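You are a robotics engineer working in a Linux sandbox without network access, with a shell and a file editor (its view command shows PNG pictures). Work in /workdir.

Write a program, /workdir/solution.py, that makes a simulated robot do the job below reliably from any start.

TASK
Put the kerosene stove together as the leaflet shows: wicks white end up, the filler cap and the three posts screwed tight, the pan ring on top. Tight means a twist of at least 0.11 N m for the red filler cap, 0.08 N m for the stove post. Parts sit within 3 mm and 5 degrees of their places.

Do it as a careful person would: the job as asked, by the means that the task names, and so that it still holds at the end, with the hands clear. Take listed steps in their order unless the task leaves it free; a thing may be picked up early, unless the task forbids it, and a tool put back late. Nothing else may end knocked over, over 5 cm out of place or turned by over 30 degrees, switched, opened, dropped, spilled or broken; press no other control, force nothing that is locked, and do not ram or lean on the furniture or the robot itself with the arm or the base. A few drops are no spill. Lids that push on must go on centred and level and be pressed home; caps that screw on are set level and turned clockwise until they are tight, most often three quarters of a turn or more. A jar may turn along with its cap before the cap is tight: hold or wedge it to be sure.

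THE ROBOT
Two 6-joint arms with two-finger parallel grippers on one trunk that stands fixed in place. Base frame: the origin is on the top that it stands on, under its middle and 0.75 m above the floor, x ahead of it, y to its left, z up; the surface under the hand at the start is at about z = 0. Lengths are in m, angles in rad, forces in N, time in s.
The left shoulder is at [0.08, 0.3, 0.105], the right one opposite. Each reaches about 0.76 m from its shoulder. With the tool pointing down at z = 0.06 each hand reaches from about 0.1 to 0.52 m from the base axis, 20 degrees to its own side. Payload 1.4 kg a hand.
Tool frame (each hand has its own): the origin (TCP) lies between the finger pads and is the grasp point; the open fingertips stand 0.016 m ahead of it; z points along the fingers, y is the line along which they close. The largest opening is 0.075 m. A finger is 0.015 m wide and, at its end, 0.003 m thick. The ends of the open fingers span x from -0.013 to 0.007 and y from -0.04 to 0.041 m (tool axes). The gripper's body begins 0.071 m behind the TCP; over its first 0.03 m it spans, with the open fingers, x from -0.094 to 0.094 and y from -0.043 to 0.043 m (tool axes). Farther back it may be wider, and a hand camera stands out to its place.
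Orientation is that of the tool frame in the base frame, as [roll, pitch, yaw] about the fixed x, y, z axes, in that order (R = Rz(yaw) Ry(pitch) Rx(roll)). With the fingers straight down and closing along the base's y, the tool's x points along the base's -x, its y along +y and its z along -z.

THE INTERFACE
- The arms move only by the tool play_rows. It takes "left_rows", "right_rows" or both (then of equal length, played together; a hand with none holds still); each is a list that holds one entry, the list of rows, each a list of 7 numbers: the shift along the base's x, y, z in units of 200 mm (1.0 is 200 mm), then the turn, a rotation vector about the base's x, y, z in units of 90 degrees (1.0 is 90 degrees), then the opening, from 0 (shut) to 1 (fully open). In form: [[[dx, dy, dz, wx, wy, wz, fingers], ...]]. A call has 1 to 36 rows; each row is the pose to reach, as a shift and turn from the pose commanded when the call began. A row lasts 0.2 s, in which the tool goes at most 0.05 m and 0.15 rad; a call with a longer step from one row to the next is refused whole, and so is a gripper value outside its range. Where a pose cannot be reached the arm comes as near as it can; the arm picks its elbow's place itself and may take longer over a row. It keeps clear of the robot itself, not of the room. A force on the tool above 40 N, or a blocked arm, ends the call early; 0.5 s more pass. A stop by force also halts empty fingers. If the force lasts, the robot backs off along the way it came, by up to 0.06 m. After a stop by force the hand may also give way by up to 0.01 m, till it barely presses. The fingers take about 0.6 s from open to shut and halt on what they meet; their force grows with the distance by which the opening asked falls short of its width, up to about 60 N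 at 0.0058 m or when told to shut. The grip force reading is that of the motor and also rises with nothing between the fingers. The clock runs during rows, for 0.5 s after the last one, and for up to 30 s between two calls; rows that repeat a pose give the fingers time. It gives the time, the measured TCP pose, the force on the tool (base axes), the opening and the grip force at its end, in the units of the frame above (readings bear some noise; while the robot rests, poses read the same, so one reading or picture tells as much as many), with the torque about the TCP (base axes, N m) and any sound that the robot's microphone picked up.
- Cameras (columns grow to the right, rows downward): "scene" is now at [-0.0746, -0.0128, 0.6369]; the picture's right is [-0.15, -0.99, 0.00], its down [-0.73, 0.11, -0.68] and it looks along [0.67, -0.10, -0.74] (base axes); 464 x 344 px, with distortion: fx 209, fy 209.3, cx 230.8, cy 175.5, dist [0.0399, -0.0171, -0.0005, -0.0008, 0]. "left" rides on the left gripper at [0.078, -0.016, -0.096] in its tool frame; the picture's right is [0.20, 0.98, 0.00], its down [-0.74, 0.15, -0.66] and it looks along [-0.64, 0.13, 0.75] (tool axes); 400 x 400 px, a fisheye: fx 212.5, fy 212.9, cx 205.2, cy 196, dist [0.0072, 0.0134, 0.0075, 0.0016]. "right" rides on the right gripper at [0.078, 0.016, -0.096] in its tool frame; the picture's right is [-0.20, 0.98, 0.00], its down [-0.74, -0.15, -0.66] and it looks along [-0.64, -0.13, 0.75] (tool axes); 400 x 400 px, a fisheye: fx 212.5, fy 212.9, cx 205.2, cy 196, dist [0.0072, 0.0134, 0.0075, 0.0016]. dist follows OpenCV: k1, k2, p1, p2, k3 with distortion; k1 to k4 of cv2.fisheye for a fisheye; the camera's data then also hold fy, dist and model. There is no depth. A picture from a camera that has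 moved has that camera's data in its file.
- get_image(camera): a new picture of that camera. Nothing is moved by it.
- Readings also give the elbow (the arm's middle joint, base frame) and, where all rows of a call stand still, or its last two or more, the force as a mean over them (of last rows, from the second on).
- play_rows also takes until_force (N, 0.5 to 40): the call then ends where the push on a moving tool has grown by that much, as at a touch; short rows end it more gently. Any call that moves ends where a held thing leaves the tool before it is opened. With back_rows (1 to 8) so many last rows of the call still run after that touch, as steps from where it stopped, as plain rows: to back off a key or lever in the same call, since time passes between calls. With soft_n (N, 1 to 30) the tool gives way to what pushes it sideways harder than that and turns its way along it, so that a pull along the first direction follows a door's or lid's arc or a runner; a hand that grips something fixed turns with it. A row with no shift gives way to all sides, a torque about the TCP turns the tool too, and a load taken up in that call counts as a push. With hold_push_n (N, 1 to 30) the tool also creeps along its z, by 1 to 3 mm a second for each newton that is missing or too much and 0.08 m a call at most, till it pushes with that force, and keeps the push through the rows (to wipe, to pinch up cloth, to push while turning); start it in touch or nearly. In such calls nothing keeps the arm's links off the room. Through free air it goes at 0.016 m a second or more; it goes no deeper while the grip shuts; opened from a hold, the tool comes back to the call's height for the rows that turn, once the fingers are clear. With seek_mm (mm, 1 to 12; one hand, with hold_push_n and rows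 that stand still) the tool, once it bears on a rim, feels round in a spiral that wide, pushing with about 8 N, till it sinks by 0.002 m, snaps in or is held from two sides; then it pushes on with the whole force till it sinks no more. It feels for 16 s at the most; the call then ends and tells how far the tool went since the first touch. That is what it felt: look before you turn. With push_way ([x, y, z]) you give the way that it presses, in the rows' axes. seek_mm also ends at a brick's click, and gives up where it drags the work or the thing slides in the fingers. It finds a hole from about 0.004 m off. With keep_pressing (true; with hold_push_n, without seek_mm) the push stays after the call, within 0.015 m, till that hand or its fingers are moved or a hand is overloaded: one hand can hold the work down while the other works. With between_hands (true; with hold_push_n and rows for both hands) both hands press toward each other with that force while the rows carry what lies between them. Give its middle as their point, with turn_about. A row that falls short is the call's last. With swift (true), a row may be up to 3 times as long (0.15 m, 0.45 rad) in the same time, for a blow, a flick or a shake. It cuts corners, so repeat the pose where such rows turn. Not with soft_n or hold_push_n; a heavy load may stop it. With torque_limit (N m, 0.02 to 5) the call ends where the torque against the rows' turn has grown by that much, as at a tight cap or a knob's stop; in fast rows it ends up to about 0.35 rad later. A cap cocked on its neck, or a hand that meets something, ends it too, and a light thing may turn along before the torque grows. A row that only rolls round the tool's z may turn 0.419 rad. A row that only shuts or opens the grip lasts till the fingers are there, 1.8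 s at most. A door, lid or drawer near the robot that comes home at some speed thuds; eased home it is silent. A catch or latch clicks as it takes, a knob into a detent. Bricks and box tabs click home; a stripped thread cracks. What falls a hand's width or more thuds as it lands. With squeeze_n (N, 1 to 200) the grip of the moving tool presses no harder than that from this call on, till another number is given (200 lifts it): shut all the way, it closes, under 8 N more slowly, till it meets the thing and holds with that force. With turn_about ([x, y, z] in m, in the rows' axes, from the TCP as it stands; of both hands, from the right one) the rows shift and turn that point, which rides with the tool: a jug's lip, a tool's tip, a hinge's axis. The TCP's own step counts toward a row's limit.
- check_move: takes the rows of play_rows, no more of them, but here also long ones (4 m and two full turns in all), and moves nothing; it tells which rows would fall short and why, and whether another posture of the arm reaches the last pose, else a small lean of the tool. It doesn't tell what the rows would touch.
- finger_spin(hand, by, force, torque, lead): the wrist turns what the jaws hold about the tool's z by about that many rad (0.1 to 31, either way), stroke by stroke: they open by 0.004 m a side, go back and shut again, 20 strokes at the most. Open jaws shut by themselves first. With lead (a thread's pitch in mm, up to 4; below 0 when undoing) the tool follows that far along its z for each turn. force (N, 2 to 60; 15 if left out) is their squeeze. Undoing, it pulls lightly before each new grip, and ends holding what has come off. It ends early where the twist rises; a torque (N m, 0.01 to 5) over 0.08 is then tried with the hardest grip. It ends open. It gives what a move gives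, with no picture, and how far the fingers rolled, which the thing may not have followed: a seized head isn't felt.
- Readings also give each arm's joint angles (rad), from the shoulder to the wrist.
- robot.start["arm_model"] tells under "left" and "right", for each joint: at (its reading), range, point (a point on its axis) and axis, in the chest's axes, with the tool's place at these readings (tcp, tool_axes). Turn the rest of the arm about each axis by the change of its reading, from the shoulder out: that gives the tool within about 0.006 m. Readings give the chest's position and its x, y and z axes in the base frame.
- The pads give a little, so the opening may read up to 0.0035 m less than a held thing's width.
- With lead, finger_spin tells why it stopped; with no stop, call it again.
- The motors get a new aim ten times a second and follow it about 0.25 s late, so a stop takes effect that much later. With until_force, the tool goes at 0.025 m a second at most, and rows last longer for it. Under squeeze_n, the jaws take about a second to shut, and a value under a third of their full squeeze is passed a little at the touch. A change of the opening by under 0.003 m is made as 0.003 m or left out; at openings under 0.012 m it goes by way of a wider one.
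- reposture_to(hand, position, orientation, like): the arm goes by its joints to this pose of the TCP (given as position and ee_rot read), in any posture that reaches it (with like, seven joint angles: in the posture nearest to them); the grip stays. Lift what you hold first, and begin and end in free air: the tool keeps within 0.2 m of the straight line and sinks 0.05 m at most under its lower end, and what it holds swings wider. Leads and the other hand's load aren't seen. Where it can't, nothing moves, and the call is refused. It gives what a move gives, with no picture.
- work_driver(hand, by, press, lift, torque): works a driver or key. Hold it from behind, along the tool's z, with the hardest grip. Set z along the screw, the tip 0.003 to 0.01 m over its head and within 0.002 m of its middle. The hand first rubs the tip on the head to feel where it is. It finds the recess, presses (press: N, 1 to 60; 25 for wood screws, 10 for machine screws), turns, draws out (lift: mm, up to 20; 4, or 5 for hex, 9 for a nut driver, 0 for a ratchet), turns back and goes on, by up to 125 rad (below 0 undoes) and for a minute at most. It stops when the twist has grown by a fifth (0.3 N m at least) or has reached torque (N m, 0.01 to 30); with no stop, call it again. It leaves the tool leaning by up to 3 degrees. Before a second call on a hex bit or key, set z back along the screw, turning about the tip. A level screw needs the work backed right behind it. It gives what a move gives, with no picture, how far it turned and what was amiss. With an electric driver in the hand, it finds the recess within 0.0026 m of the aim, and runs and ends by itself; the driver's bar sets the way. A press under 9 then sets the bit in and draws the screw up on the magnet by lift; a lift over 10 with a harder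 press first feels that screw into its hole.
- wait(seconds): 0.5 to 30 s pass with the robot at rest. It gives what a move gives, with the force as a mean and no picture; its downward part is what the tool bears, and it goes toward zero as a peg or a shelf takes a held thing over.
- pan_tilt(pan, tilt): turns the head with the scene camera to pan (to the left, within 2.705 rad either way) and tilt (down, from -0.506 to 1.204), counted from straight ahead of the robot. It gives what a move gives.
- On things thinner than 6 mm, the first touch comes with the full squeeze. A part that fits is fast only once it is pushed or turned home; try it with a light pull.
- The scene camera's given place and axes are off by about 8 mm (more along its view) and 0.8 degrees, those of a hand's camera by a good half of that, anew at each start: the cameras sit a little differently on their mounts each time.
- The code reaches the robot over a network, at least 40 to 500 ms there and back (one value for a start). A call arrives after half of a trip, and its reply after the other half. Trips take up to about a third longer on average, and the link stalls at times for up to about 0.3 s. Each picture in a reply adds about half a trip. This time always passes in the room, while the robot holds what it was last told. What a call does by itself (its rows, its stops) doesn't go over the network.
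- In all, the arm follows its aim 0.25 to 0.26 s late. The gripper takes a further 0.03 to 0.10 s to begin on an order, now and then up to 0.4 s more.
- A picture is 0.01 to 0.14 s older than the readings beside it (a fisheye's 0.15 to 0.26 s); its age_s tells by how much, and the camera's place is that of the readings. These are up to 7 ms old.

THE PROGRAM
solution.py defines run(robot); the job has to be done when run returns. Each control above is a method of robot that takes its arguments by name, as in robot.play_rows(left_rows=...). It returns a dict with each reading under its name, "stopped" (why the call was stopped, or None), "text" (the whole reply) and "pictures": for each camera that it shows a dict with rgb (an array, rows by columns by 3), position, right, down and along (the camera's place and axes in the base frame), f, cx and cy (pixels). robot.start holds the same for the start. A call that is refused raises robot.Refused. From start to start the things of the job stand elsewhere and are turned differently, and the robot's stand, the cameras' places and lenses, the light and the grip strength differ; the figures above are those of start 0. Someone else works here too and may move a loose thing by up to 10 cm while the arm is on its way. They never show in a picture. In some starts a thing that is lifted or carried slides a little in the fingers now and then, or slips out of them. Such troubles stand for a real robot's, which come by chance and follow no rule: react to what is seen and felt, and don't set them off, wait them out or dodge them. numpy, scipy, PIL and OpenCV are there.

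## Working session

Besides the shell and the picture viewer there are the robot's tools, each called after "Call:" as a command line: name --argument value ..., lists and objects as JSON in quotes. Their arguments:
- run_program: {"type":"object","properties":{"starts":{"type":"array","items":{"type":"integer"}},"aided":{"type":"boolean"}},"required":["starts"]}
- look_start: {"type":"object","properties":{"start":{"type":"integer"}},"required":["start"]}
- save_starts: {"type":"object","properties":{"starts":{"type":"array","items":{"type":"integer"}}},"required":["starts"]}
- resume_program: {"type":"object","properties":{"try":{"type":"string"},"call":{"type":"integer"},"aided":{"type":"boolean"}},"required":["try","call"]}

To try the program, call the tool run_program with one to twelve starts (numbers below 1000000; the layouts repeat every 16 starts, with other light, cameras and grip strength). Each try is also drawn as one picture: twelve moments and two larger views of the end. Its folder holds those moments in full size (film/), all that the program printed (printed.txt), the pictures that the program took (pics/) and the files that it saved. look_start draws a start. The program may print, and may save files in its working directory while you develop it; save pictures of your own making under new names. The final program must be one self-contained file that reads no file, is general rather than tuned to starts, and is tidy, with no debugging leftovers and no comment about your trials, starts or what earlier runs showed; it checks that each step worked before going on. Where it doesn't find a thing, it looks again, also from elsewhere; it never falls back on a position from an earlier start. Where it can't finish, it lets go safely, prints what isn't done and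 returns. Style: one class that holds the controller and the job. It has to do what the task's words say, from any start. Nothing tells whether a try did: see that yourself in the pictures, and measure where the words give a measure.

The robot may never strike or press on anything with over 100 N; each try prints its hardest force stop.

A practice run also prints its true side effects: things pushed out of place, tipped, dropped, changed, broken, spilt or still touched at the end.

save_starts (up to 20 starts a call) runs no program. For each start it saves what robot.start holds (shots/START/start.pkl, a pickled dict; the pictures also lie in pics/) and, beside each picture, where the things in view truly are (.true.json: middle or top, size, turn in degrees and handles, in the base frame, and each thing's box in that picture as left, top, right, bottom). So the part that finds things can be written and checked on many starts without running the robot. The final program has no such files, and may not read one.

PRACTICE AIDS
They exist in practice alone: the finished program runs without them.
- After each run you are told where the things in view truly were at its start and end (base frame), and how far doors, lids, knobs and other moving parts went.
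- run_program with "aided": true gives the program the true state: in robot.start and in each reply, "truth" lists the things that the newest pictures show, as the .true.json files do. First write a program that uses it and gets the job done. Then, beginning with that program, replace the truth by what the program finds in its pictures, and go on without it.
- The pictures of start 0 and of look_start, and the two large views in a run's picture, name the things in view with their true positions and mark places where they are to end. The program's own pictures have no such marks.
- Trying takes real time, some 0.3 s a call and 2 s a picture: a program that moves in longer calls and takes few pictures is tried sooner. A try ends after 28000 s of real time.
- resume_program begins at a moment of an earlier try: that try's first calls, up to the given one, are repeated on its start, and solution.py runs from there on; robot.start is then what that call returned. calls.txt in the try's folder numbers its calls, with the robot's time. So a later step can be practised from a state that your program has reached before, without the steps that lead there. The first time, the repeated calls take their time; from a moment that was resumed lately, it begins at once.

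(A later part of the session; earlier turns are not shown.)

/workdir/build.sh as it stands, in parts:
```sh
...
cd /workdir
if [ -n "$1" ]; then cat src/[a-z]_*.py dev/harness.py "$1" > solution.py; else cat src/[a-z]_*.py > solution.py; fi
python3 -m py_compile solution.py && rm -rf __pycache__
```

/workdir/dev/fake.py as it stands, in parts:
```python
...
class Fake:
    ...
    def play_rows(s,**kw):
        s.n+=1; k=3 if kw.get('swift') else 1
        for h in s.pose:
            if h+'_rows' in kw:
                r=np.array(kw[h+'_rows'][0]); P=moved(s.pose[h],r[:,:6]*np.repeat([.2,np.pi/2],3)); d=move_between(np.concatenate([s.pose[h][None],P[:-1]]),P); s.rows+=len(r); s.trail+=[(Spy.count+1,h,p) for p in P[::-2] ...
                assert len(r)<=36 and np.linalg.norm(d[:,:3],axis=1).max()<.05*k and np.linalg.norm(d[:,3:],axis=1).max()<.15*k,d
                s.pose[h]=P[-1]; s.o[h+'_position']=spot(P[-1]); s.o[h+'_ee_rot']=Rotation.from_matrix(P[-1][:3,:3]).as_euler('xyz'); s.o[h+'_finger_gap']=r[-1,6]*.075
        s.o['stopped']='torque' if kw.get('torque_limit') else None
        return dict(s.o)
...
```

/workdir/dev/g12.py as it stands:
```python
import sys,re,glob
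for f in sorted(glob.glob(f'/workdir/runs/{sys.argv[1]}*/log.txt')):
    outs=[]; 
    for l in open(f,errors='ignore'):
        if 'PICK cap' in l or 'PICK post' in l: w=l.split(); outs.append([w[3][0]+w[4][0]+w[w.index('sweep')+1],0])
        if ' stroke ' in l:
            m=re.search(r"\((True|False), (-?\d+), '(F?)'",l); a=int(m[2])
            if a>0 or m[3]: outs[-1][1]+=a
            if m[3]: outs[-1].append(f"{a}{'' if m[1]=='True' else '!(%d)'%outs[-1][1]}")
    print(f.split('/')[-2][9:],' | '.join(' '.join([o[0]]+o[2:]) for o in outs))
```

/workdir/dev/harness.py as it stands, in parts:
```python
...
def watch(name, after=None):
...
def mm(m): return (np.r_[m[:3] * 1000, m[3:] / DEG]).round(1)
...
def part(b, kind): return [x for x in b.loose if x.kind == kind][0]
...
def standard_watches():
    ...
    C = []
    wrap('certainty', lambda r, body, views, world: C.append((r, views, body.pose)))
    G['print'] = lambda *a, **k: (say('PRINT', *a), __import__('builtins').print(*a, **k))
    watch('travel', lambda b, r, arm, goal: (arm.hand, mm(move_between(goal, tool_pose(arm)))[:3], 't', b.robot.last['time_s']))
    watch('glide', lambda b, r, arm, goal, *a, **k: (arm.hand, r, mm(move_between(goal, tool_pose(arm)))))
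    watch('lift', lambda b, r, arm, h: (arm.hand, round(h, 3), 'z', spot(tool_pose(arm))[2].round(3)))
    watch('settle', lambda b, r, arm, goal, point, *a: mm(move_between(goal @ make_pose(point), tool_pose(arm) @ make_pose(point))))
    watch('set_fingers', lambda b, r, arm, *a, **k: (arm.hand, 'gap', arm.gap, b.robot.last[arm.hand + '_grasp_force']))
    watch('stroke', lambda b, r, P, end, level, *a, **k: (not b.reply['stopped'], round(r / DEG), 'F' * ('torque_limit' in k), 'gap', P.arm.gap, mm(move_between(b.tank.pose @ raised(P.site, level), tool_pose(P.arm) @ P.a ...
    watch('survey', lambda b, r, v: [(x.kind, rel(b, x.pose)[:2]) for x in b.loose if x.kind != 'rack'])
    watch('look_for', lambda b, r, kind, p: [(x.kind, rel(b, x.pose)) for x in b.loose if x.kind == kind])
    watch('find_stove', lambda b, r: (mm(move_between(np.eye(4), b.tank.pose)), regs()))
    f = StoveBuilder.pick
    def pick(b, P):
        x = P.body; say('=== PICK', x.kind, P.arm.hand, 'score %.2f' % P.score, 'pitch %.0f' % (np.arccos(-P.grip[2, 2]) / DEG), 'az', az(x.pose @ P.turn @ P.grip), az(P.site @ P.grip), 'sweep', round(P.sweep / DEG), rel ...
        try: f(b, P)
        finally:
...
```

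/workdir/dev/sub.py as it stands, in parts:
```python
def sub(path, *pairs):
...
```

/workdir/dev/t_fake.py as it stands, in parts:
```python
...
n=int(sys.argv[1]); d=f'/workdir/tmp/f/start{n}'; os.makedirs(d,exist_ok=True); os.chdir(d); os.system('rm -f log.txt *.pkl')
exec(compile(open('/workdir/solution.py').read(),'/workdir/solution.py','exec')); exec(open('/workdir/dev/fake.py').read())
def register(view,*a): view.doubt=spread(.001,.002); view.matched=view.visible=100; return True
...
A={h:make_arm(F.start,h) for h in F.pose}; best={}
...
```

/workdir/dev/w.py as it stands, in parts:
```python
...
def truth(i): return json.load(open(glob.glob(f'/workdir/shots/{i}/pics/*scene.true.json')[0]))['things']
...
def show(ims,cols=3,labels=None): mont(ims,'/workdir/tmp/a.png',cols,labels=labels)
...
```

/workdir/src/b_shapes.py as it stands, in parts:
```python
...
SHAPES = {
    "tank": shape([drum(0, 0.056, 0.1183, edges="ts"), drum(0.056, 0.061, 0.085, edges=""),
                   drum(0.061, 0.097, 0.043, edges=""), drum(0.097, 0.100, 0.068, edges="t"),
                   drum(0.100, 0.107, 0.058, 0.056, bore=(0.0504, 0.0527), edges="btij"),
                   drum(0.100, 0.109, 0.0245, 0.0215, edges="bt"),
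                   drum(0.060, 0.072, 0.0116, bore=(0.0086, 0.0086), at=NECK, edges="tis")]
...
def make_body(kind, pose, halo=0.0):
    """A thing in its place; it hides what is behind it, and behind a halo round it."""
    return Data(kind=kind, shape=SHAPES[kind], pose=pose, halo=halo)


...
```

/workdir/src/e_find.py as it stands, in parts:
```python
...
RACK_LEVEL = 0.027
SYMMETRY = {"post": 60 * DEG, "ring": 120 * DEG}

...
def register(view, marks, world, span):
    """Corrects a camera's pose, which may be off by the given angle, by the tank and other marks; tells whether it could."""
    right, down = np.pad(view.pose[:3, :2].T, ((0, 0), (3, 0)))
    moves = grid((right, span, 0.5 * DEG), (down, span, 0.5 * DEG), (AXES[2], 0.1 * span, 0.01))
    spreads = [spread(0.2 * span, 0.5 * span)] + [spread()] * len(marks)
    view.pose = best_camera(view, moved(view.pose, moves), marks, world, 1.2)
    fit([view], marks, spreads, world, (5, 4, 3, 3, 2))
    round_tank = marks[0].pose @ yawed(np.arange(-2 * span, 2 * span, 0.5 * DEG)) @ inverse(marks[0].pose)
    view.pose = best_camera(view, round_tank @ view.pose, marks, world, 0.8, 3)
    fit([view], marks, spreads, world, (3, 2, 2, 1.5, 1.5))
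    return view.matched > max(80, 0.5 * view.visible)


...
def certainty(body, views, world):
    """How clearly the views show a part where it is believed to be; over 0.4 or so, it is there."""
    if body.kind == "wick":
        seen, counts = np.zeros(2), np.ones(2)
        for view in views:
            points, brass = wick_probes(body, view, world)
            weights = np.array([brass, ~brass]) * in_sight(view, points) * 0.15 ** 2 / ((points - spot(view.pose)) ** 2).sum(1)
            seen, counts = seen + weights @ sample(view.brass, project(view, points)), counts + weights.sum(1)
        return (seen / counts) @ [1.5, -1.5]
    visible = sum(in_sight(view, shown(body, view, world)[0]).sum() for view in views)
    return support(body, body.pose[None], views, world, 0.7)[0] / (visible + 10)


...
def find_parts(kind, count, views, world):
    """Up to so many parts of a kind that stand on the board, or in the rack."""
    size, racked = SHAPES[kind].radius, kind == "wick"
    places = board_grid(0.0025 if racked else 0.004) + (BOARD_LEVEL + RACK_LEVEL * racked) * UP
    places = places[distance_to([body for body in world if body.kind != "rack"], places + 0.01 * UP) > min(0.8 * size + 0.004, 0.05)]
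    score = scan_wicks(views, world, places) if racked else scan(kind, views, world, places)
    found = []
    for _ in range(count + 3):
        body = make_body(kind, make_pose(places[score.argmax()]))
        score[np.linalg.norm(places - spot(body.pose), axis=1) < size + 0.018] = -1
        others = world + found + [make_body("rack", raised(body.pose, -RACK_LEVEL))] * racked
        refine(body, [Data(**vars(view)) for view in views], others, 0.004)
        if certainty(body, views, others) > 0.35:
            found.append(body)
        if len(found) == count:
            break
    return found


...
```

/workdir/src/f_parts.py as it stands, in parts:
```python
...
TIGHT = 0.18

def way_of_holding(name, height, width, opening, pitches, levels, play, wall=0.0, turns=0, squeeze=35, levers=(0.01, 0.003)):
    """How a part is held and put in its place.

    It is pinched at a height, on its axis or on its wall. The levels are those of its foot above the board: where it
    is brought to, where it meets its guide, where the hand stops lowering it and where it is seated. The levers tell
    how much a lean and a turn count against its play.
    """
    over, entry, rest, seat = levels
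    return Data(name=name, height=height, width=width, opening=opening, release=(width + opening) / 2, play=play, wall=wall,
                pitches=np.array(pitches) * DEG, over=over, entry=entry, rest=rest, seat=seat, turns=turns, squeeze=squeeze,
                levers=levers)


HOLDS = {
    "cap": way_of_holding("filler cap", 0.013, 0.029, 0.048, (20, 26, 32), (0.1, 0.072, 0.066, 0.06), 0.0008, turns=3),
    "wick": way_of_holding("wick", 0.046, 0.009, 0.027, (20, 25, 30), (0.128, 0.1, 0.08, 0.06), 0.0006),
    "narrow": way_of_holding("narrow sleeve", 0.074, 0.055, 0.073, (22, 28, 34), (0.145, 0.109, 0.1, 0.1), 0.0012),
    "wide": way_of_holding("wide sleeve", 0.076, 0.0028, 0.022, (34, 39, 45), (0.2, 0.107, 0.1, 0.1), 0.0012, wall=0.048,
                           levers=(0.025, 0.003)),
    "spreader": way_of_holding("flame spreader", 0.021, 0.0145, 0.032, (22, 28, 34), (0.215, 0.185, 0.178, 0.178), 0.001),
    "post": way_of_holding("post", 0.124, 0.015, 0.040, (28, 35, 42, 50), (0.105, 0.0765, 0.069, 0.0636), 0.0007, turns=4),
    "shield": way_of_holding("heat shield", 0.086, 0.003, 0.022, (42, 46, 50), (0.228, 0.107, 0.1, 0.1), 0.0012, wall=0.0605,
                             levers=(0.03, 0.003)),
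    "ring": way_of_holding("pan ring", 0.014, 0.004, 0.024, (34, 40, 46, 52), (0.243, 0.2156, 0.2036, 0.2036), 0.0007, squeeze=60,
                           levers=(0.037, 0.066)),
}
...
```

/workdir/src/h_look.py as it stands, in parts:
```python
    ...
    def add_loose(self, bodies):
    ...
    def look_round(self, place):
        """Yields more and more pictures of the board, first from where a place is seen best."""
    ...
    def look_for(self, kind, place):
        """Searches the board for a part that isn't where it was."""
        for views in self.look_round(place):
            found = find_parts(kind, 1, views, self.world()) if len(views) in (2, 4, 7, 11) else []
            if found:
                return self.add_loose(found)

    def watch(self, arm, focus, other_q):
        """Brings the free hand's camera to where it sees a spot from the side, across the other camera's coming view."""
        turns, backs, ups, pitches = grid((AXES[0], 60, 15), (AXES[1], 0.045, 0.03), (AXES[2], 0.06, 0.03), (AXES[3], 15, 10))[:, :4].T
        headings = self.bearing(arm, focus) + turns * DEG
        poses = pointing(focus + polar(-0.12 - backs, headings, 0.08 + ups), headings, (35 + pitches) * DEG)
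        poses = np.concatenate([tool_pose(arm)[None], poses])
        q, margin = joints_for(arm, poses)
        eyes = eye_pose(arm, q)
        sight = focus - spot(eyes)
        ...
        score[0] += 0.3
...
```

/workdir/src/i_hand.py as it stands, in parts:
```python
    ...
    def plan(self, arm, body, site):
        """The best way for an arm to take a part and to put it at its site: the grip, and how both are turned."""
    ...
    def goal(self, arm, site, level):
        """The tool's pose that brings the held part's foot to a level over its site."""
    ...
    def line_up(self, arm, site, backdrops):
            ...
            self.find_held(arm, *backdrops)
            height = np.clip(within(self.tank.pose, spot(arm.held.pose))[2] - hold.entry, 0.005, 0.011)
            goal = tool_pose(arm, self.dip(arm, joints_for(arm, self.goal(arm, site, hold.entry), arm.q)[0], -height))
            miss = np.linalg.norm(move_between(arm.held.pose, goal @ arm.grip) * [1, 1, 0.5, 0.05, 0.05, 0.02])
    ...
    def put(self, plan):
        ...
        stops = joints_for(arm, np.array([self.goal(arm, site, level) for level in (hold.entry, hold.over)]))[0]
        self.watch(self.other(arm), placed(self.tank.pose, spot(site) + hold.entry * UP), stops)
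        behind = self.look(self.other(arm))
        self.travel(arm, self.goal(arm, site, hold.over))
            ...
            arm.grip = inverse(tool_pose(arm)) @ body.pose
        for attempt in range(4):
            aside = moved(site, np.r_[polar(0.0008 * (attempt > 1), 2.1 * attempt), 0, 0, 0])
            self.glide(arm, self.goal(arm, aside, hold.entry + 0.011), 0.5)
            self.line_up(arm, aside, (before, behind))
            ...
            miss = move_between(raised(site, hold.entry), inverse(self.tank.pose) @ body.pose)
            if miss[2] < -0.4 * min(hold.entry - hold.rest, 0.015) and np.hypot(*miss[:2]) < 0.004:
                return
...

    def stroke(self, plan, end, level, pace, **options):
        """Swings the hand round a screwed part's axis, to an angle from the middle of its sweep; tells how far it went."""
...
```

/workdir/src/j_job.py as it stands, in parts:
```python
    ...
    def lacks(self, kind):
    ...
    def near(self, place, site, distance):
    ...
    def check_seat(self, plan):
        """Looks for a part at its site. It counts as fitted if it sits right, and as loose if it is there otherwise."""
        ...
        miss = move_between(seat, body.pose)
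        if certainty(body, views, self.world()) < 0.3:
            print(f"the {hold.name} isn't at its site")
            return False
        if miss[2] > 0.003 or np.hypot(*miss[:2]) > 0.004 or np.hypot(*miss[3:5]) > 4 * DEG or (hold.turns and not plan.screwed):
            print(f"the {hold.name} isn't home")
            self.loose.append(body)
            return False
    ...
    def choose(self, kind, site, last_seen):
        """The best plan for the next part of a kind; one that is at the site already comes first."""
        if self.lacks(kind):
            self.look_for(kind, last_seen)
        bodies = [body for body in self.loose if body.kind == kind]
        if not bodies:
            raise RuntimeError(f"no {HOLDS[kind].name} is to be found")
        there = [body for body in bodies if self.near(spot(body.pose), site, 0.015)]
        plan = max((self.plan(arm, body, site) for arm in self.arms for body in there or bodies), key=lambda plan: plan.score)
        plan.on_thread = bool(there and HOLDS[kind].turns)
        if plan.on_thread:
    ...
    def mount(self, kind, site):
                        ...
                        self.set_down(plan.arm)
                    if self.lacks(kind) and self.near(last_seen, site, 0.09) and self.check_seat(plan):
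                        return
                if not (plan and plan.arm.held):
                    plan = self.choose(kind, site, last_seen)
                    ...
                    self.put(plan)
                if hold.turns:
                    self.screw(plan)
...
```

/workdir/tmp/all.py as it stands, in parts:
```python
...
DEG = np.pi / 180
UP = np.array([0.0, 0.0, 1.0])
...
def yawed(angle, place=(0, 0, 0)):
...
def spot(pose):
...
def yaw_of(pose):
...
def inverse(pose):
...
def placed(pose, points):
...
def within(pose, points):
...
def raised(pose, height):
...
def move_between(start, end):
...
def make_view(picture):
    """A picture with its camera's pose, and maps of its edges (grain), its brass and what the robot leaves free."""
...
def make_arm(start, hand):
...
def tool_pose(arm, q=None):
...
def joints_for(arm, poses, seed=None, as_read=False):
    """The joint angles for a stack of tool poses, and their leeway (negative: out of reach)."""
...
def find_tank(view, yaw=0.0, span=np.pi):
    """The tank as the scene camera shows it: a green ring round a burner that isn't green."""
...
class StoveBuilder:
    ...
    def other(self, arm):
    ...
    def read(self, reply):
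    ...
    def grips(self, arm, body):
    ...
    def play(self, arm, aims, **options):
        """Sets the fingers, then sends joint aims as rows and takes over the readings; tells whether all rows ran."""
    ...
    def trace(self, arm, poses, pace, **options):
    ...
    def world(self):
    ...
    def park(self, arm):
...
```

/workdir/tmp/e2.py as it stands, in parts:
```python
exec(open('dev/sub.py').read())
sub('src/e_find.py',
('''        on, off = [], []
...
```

```bash
cd /workdir && cat > tmp/e4.py <<'EOF'
exec(open('dev/sub.py').read())
s=open('src/i_hand.py').read(); i=s.index('    def stroke(')
s=s[:i]+'''    def swing(self, plan, end, pace, **options):
        """Swings the hand round a screwed part's axis, to an angle from the middle of its sweep; tells how far it went."""
        def angle():
            return yaw_of(inverse(self.tank.pose @ plan.site) @ tool_pose(plan.arm) @ plan.arm.grip)

        hold, start = HOLDS[plan.body.kind], angle()
        level = np.interp(plan.body.turned, [0, hold.thread], [hold.rest, hold.seat])
        goals = self.goal(plan.arm, plan.site @ yawed(np.linspace(start, end, 16)), level)
        self.trace(plan.arm, goals, pace, free=False, **options)
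        return start - angle()

    def stroke(self, plan, sweep, pace, **options):
        """Turns a part clockwise, with a new grip unless it has just been set on; tells how far the hand went."""
        arm, body, hold = plan.arm, plan.body, HOLDS[plan.body.kind]
        if body.turned:
            arm.opening = hold.release
            self.swing(plan, sweep / 2, 3.2, swift=True)
        arm.opening = 0.0
        angle = self.swing(plan, -sweep / 2, pace, **options)
        body.turned += max(angle, 0.05)
        if not self.grips(arm, body):
            raise RuntimeError(f"the {arm.hand} hand has lost its grip on the {hold.name}")
        return angle

    def screw(self, plan):
        """Runs a part down its thread with a light grip, and turns it on with a firm one until the twist rises.

        Joint friction can mimic that rise, above all as a stroke sets out. So two short strokes without a limit follow,
        in which the firm grip slides round the tight part.
        """
        body, hold = plan.body, HOLDS[plan.body.kind]
        self.park(self.other(plan.arm))
        plan.arm.held = None
        self.loose.append(body)
        while body.turned + plan.sweep < hold.thread - 10 * DEG:
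            self.stroke(plan, plan.sweep, 2.4, swift=True, squeeze_n=15)
        while body.turned < hold.thread + hold.slippage:
            angle = self.stroke(plan, plan.sweep if body.turned < hold.thread else 60 * DEG, 1.2, squeeze_n=30, torque_limit=TIGHT)
            if "torque" in str(self.reply["stopped"]):
                self.stroke(plan, hold.slippage / 6, 1.2, squeeze_n=30)
                if angle > 10 * DEG:
                    break
        self.stroke(plan, hold.slippage / 6, 1.2, squeeze_n=30)
        plan.screwed = True
'''
open('src/i_hand.py','w').write(s)
sub('src/i_hand.py',
('if hold.turns:','if hold.thread:'),
('self.world()) < 0.3:','self.world()) < CERTAIN:'),
('''            height = np.clip(within(self.tank.pose, spot(arm.held.pose))[2] - hold.entry, 0.005, 0.011)
''','''            height = np.clip(within(self.tank.pose, spot(arm.held.pose))[2] - hold.entry, hold.hover - 0.006, hold.hover)
'''),
('''        self.watch(self.other(arm), placed(self.tank.pose, spot(site) + hold.entry * UP), stops)
''','''        self.watch(self.other(arm), plan, stops)
'''),
('hold.entry + 0.011), 0.5)','hold.entry + hold.hover), 0.5)'),
('''        for attempt in range(4):
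            aside''','''        body.turned, depth = 0.0, hold.entry - hold.rest
        for attempt in range(4):
            aside'''),
('''            if miss[2] < -0.4 * min(hold.entry - hold.rest, 0.015) and''','''            if -miss[2] > max(0.4 * depth, depth - 0.008) and'''))
sub('src/b_shapes.py',
('''    """A thing in its place; it hides what is behind it, and behind a halo round it."""
    return Data(kind=kind, shape=SHAPES[kind], pose=pose, halo=halo)''','''    """A thing in its place; it hides what is behind it, and behind a halo round it."""
    return Data(kind=kind, shape=SHAPES[kind], pose=pose, halo=halo, turned=0.0)'''))
sub('src/e_find.py',
('''SYMMETRY = {''','''CERTAIN = 0.4
SYMMETRY = {'''),
('''over 0.4 or so, it is there''','''from CERTAIN on, it is there'''),
('''> max(80, 0.5 * view.visible)''','''> max(45, 0.5 * view.visible)'''),
('''others) > 0.35:''','''others) > 0.85 * CERTAIN:'''))
sub('src/f_parts.py',
('''play, wall=0.0, turns=0, squeeze=35, levers=(0.01, 0.003)):''','''play, wall=0.0, turns=(0, 0), squeeze=35,
                   levers=(0.01, 0.003), hover=0.011):'''),
('''    is brought to, where it meets its guide, where the hand stops lowering it and where it is seated. The levers tell
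    how much a lean and a turn count against its play.''','''    is brought to, where it meets its guide, where the hand stops lowering it and where it is seated. It hovers over its
    guide while it is lined up, and the levers tell how much a lean and a turn count against its play. The turns are
    those of its thread, and those that the fingers may lose on the way.'''),
('''                pitches=np.array(pitches) * DEG, over=over, entry=entry, rest=rest, seat=seat, turns=turns, squeeze=squeeze,
                levers=levers)''','''                pitches=np.array(pitches) * DEG, over=over, entry=entry, rest=rest, seat=seat, squeeze=squeeze, levers=levers,
                hover=hover, thread=turns[0] * 2 * np.pi, slippage=turns[1] * 2 * np.pi)'''),
('turns=3)','turns=(3, 1))'),('turns=4)','turns=(4, 0.4))'),
('levers=(0.025, 0.003))','levers=(0.025, 0.003), hover=0.013)'),
('levers=(0.03, 0.003))','levers=(0.03, 0.003), hover=0.013)'),
('levers=(0.037, 0.066))','levers=(0.037, 0.066), hover=0.018)'))
sub('src/h_look.py',
('''    def watch(self, arm, focus, other_q):
        """Brings the free hand's camera to where it sees a spot from the side, across the other camera's coming view."""
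''','''    def watch(self, arm, plan, other_q):
        """Brings a free hand's camera to where it sees a part's site from the side, across the other camera's view."""
        focus = placed(self.tank.pose, spot(plan.site) + HOLDS[plan.body.kind].entry * UP)
'''),
('''        """Searches the board for a part that isn't where it was."""
        for views in self.look_round(place):
            found = find_parts(kind, 1, views, self.world()) if len(views) in (2, 4, 7, 11) else []
            if found:
                return self.add_loose(found)
''','''        """Searches the board for a part that isn't where it was; returns a list of what it found."""
        for views in self.look_round(place):
            found = find_parts(kind, 1, views, self.world()) if len(views) in (2, 4, 7, 11) else []
            if found:
                self.add_loose(found)
                return found
        return []
'''))
sub('src/j_job.py',
('self.world()) < 0.3:','self.world()) < CERTAIN:'),
('''(hold.turns and not plan.screwed):
            print(f"the {hold.name} isn't home")
''','''(hold.thread and not plan.screwed):
            print(f"the {hold.name} isn't home")
            body.turned *= not plan.screwed
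'''),
('''        if self.lacks(kind):
            self.look_for(kind, last_seen)
        bodies = [body for body in self.loose if body.kind == kind]
''','''        found = self.look_for(kind, last_seen) if self.lacks(kind) else []
        bodies = [body for body in self.loose if body.kind == kind]
'''),
('for body in there or bodies)','for body in there or found or bodies)'),
('HOLDS[kind].turns)','HOLDS[kind].thread)'),
('''                    if self.lacks(kind) and self.near(last_seen, site, 0.09) and self.check_seat(plan):
                        return
''','''                    if self.lacks(kind) and self.near(last_seen, site, 0.09):
                        self.watch(plan.arm, plan, self.other(plan.arm).q[None])
                        if self.check_seat(plan):
                            return
'''),
('if hold.turns:','if hold.thread:'))
sub('dev/harness.py',
('''    watch('stroke', lambda b, r, P, end, level, *a, **k: (not b.reply['stopped'], round(r / DEG), 'F' * ('torque_limit' in k), 'gap', P.arm.gap, mm(move_between(b.tank.pose @ raised(P.site, level), tool_pose(P.arm) @ P.arm.grip))[:5], 't', b.robot.last['time_s']))''',
'''    watch('stroke', lambda b, r, P, *a, **k: (not b.reply['stopped'], round(r / DEG), 'F' if 'torque_limit' in k else '' if 'swift' in k else 'X', round(P.body.turned / DEG), 'gap', P.arm.gap, mm(move_between(b.tank.pose @ raised(P.site, HOLDS[P.body.kind].seat), tool_pose(P.arm) @ P.arm.grip))[:5], 't', b.robot.last['time_s']))'''))
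sub('dev/fake.py',("s.o[h+'_finger_gap']=r[-1,6]*.075","s.o[h+'_finger_gap']=r[-1,6]*.075; s.o[h+'_joint angles']=np.insert(joints_for(s.A[h],P[-1],np.delete(s.o[h+'_joint angles'],2),as_read=True)[0],2,0)"),
("s.n=0;","s.A={h:make_arm(st,h) for h in s.pose}; s.n=0;"))
open('dev/g12.py','w').write('''import sys,re,glob
for f in sorted(glob.glob(f'/workdir/runs/{sys.argv[1]}*/log.txt')):
    outs=[]
    for l in open(f,errors='ignore'):
        if 'PICK cap' in l or 'PICK post' in l: w=l.split(); outs.append([w[3][0]+w[4][0]+w[w.index('sweep')+1]])
        m=re.search(r" stroke .*\\((True|False), (-?\\d+), '([FX])', (\\d+)",l)
        if m: outs[-1].append(f"{'x'*(m[3]=='X')}{m[2]}{'' if m[1]=='True' else '!(%s)'%m[4]}")
    print(f.split('/')[-2][9:],' | '.join(' '.join(o) for o in outs))
''')
EOF
python3 tmp/e4.py && grep -n "turns\b" src/[g-j]*.py | cut -c1-120; ./build.sh dev/full.py && (timeout 500 python3 dev/t_fake.py 11 2>&1 | tail -5 | cut -c1-300; grep -c . tmp/f/start11/log.txt; grep PRINT tmp/f/start11/log.txt | head) & (cd /workdir; sleep 2; timeout 500 python3 dev/t_fake.py 4 2>&1 | tail -5 | cut -c1-300); wait
```

```text
src/h_look.py:14:        """Finds the tank, then measures each arm's errors from pictures of it; returns those pictures.
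src/h_look.py:60:        """Searches the board for a part that isn't where it was; returns a list of what it found."""
src/h_look.py:71:        turns, backs, ups, pitches = grid((AXES[0], 60, 15), (AXES[1], 0.045, 0.03), (AXES[2], 0.06, 0.
src/h_look.py:72:        headings = self.bearing(arm, focus) + turns * DEG
src/i_hand.py:16:        turns = yawed(np.arange(0, 2 * np.pi - 0.01, SYMMETRY.get(body.kind, 10 * DEG)))
src/i_hand.py:17:        sites = site @ (turns if body.kind == "ring" else yawed(np.arange(36) * 10 * DEG))
src/i_hand.py:26:                taking = self.ease(arm, body.pose @ turns @ grip, (0, 0.04), hold.opening, body)
src/i_hand.py:35:                options.append(Data(score=score, arm=arm, body=body, grip=grip, turn=turns[taking.argma
src/i_hand.py:161:        """Runs a part down its thread with a light grip, and turns it on with a firm one until the tw
The stove is assembled.
calls 520 pics 151 real 25 cpu 25 MB 258
rows 4904
{'fore-fore': (224, 162), 'fore-wr': (178, 121), 'fore-hand': (164, 142), 'fing-fore': (157, 430), 'wr-wr': (165, 121), 'hand-wr': (129, 121), 'fing-wr': (156, 268), 'hand-hand': (100, 363), 'fing-hand': (88, 142), 'fing-fing': (69, 363)}
410
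[518] PRINT The stove is assembled.
[520] PRINT calls 520 pics 151 real 25 cpu 25 MB 258
[520] PRINT rows 4904
[520] PRINT {'fore-fore': (224, 162), 'fore-wr': (178, 121), 'fore-hand': (164, 142), 'fing-fore': (157, 430), 'wr-wr': (165, 121), 'hand-wr': (129, 121), 'fing-wr': (156, 268), 'hand-hand': (100, 363), 'fing-hand': (88, 142), 'fing-fing': (69, 363)}
The stove is assembled.
calls 495 pics 151 real 24 cpu 24 MB 258
rows 4708
{'fore-fore': (216, 158), 'fore-wr': (176, 164), 'fore-hand': (171, 486), 'fing-fore': (192, 491), 'wr-wr': (175, 223), 'hand-wr': (130, 223), 'fing-wr': (155, 28), 'hand-hand': (109, 183), 'fing-hand': (90, 223), 'fing-fing': (77, 463)}
```

Call:
save_starts --starts '[200,201,202,203,204,205,206,207,208,209,210,211,212,213,214,215,216,217,218,219]'

```text
shots/200: start.pkl, pics/000_scene.true.json, pics/000_right.true.json, pics/000_left.true.json
shots/201: start.pkl, pics/000_scene.true.json, pics/000_right.true.json, pics/000_left.true.json
shots/202: start.pkl, pics/000_scene.true.json, pics/000_right.true.json, pics/000_left.true.json
shots/203: start.pkl, pics/000_scene.true.json, pics/000_right.true.json, pics/000_left.true.json
shots/204: start.pkl, pics/000_scene.true.json, pics/000_right.true.json, pics/000_left.true.json
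shots/205: start.pkl, pics/000_scene.true.json, pics/000_right.true.json, pics/000_left.true.json
shots/206: start.pkl, pics/000_scene.true.json, pics/000_right.true.json, pics/000_left.true.json
shots/207: start.pkl, pics/000_scene.true.json, pics/000_right.true.json, pics/000_left.true.json
shots/208: start.pkl, pics/000_scene.true.json, pics/000_right.true.json, pics/000_left.true.json
shots/209: start.pkl, pics/000_scene.true.json, pics/000_right.true.json, pics/000_left.true.json
shots/210: start.pkl, pics/000_scene.true.json, pics/000_right.true.json, pics/000_left.true.json
shots/211: start.pkl, pics/000_scene.true.json, pics/000_right.true.json, pics/000_left.true.json
shots/212: start.pkl, pics/000_scene.true.json, pics/000_right.true.json, pics/000_left.true.json
shots/213: start.pkl, pics/000_scene.true.json, pics/000_right.true.json, pics/000_left.true.json
shots/214: start.pkl, pics/000_scene.true.json, pics/000_right.true.json, pics/000_left.true.json
shots/215: start.pkl, pics/000_scene.true.json, pics/000_right.true.json, pics/000_left.true.json
shots/216: start.pkl, pics/000_scene.true.json, pics/000_right.true.json, pics/000_left.true.json
shots/217: start.pkl, pics/000_scene.true.json, pics/000_right.true.json, pics/000_left.true.json
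shots/218: start.pkl, pics/000_scene.true.json, pics/000_right.true.json, pics/000_left.true.json
shots/219: start.pkl, pics/000_scene.true.json, pics/000_right.true.json, pics/000_left.true.json
```

```bash
cd /workdir && cat > tmp/t.py <<'EOF'
exec(open('/workdir/dev/w.py').read()); ims=[]; lab=[]
for i in sorted(int(os.path.basename(p)) for p in glob.glob('/workdir/shots/*')):
    st=start(i); out=[]
    for c in ('left','right'):
        v=make_view(st['pictures'][c]); y,b=v.smooth[...,:2].min(2),v.smooth[...,2]; r=(y-b)/(y+b+10); top=r[10:150,90:310]
        out.append(np.percentile(top,[50,90,99.8]).round(2))
        if c=='left' and i>=200: ims.append(np.hstack([v.rgb[:200,200:].astype(np.uint8),np.dstack([v.brass[:200,200:]*255]*3).astype(np.uint8)])); lab.append(str(i))
    t=find_tank(make_view(st['pictures']['scene'])); T=[x for x in truth(i) if x['name']=='stove tank'][0]
    print(i,*out,None if t is None else (mm(np.r_[spot(t.pose)[:2]-T['centre'][:2],0,0,0,yaw_of(t.pose)])[[0,1,5]]))
show(ims,4,lab)
EOF
python3 tmp/t.py | tail -45
```

```text
0 [0.16 0.25 0.37] [0.15 0.18 0.23] [ 7.2 -9.3 -0.8]
1 [0.16 0.23 0.37] [0.16 0.19 0.26] [18.3 -1.   0.1]
2 [0.16 0.23 0.36] [0.17 0.2  0.33] [-1.2  2.4  0.7]
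3 [0.12 0.18 0.28] [0.13 0.16 0.27] [ 3.8 -0.4 -0.1]
4 [0.17 0.28 0.38] [0.17 0.2  0.26] [-7.2  5.1  0.4]
5 [0.14 0.2  0.33] [0.12 0.15 0.18] [-4.   5.   0.2]
6 [0.14 0.19 0.36] [0.13 0.16 0.27] [ 9.2  2.2 -0.2]
7 [0.17 0.22 0.36] [0.18 0.21 0.28] [-2.1  7.7  0.3]
8 [0.15 0.25 0.35] [0.17 0.21 0.26] [-0.4  2.5 -0. ]
9 [0.18 0.23 0.38] [0.16 0.19 0.22] [-9.  -5.   0.4]
10 [0.14 0.19 0.33] [0.12 0.15 0.26] [ 2.6 12.8  0.1]
11 [0.19 0.23 0.29] [0.18 0.21 0.25] [ 4.8  6.9 -0. ]
12 [0.18 0.25 0.33] [0.18 0.21 0.28] [13.2 -0.7  0.5]
13 [0.17 0.25 0.37] [0.12 0.15 0.19] [9.1 1.5 0.4]
14 [0.18 0.27 0.38] [0.17 0.21 0.31] [0.  0.1 0. ]
15 [0.17 0.27 0.33] [0.17 0.21 0.28] [-4.4  8.5 -0. ]
200 [0.17 0.27 0.37] [0.15 0.18 0.21] [-8.9 -2.7 -0.5]
201 [0.17 0.24 0.37] [0.14 0.17 0.22] [7.9 1.2 0.4]
202 [0.16 0.22 0.36] [0.16 0.19 0.28] [6.3 3.  0.5]
203 [0.13 0.16 0.19] [0.12 0.15 0.2 ] [-7.2  7.4  0.4]
204 [0.16 0.21 0.26] [0.18 0.21 0.31] [ 5.4  4.4 -0.3]
205 [0.15 0.22 0.34] [0.14 0.17 0.2 ] [-8.  -2.5 -0.3]
206 [0.17 0.23 0.36] [0.17 0.2  0.31] [-4.3  5.1  0.2]
207 [0.17 0.26 0.33] [0.16 0.18 0.22] [-3.2 11.9 -0.3]
208 [0.18 0.27 0.37] [0.2  0.23 0.3 ] [-13.5  -0.5   0.2]
209 [0.19 0.24 0.38] [0.17 0.2  0.25] [2.1 5.7 1. ]
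210 [0.12 0.16 0.26] [0.12 0.15 0.22] [-7.4  7.   0.6]
211 [0.17 0.25 0.37] [0.12 0.15 0.26] [8.  8.9 0.3]
212 [0.13 0.25 0.32] [0.13 0.16 0.21] [ 9.6 -4.5 -0.1]
213 [0.2  0.26 0.39] [0.19 0.21 0.31] [-5.4  8.1  0.4]
214 [0.18 0.23 0.34] [0.17 0.2  0.26] [2.4 3.  0.1]
215 [0.18 0.25 0.36] [0.16 0.19 0.29] [7.5 2.  0.4]
216 [0.14 0.22 0.33] [0.13 0.16 0.19] [ 3.7  3.8 -0.5]
217 [0.17 0.22 0.33] [0.15 0.18 0.23] [12.7 -4.1  0.3]
218 [0.19 0.25 0.37] [0.19 0.22 0.27] [-2.5 10.4  0.5]
219 [0.17 0.2  0.26] [0.16 0.2  0.23] [-6.1 -1.6 -0.3]
```

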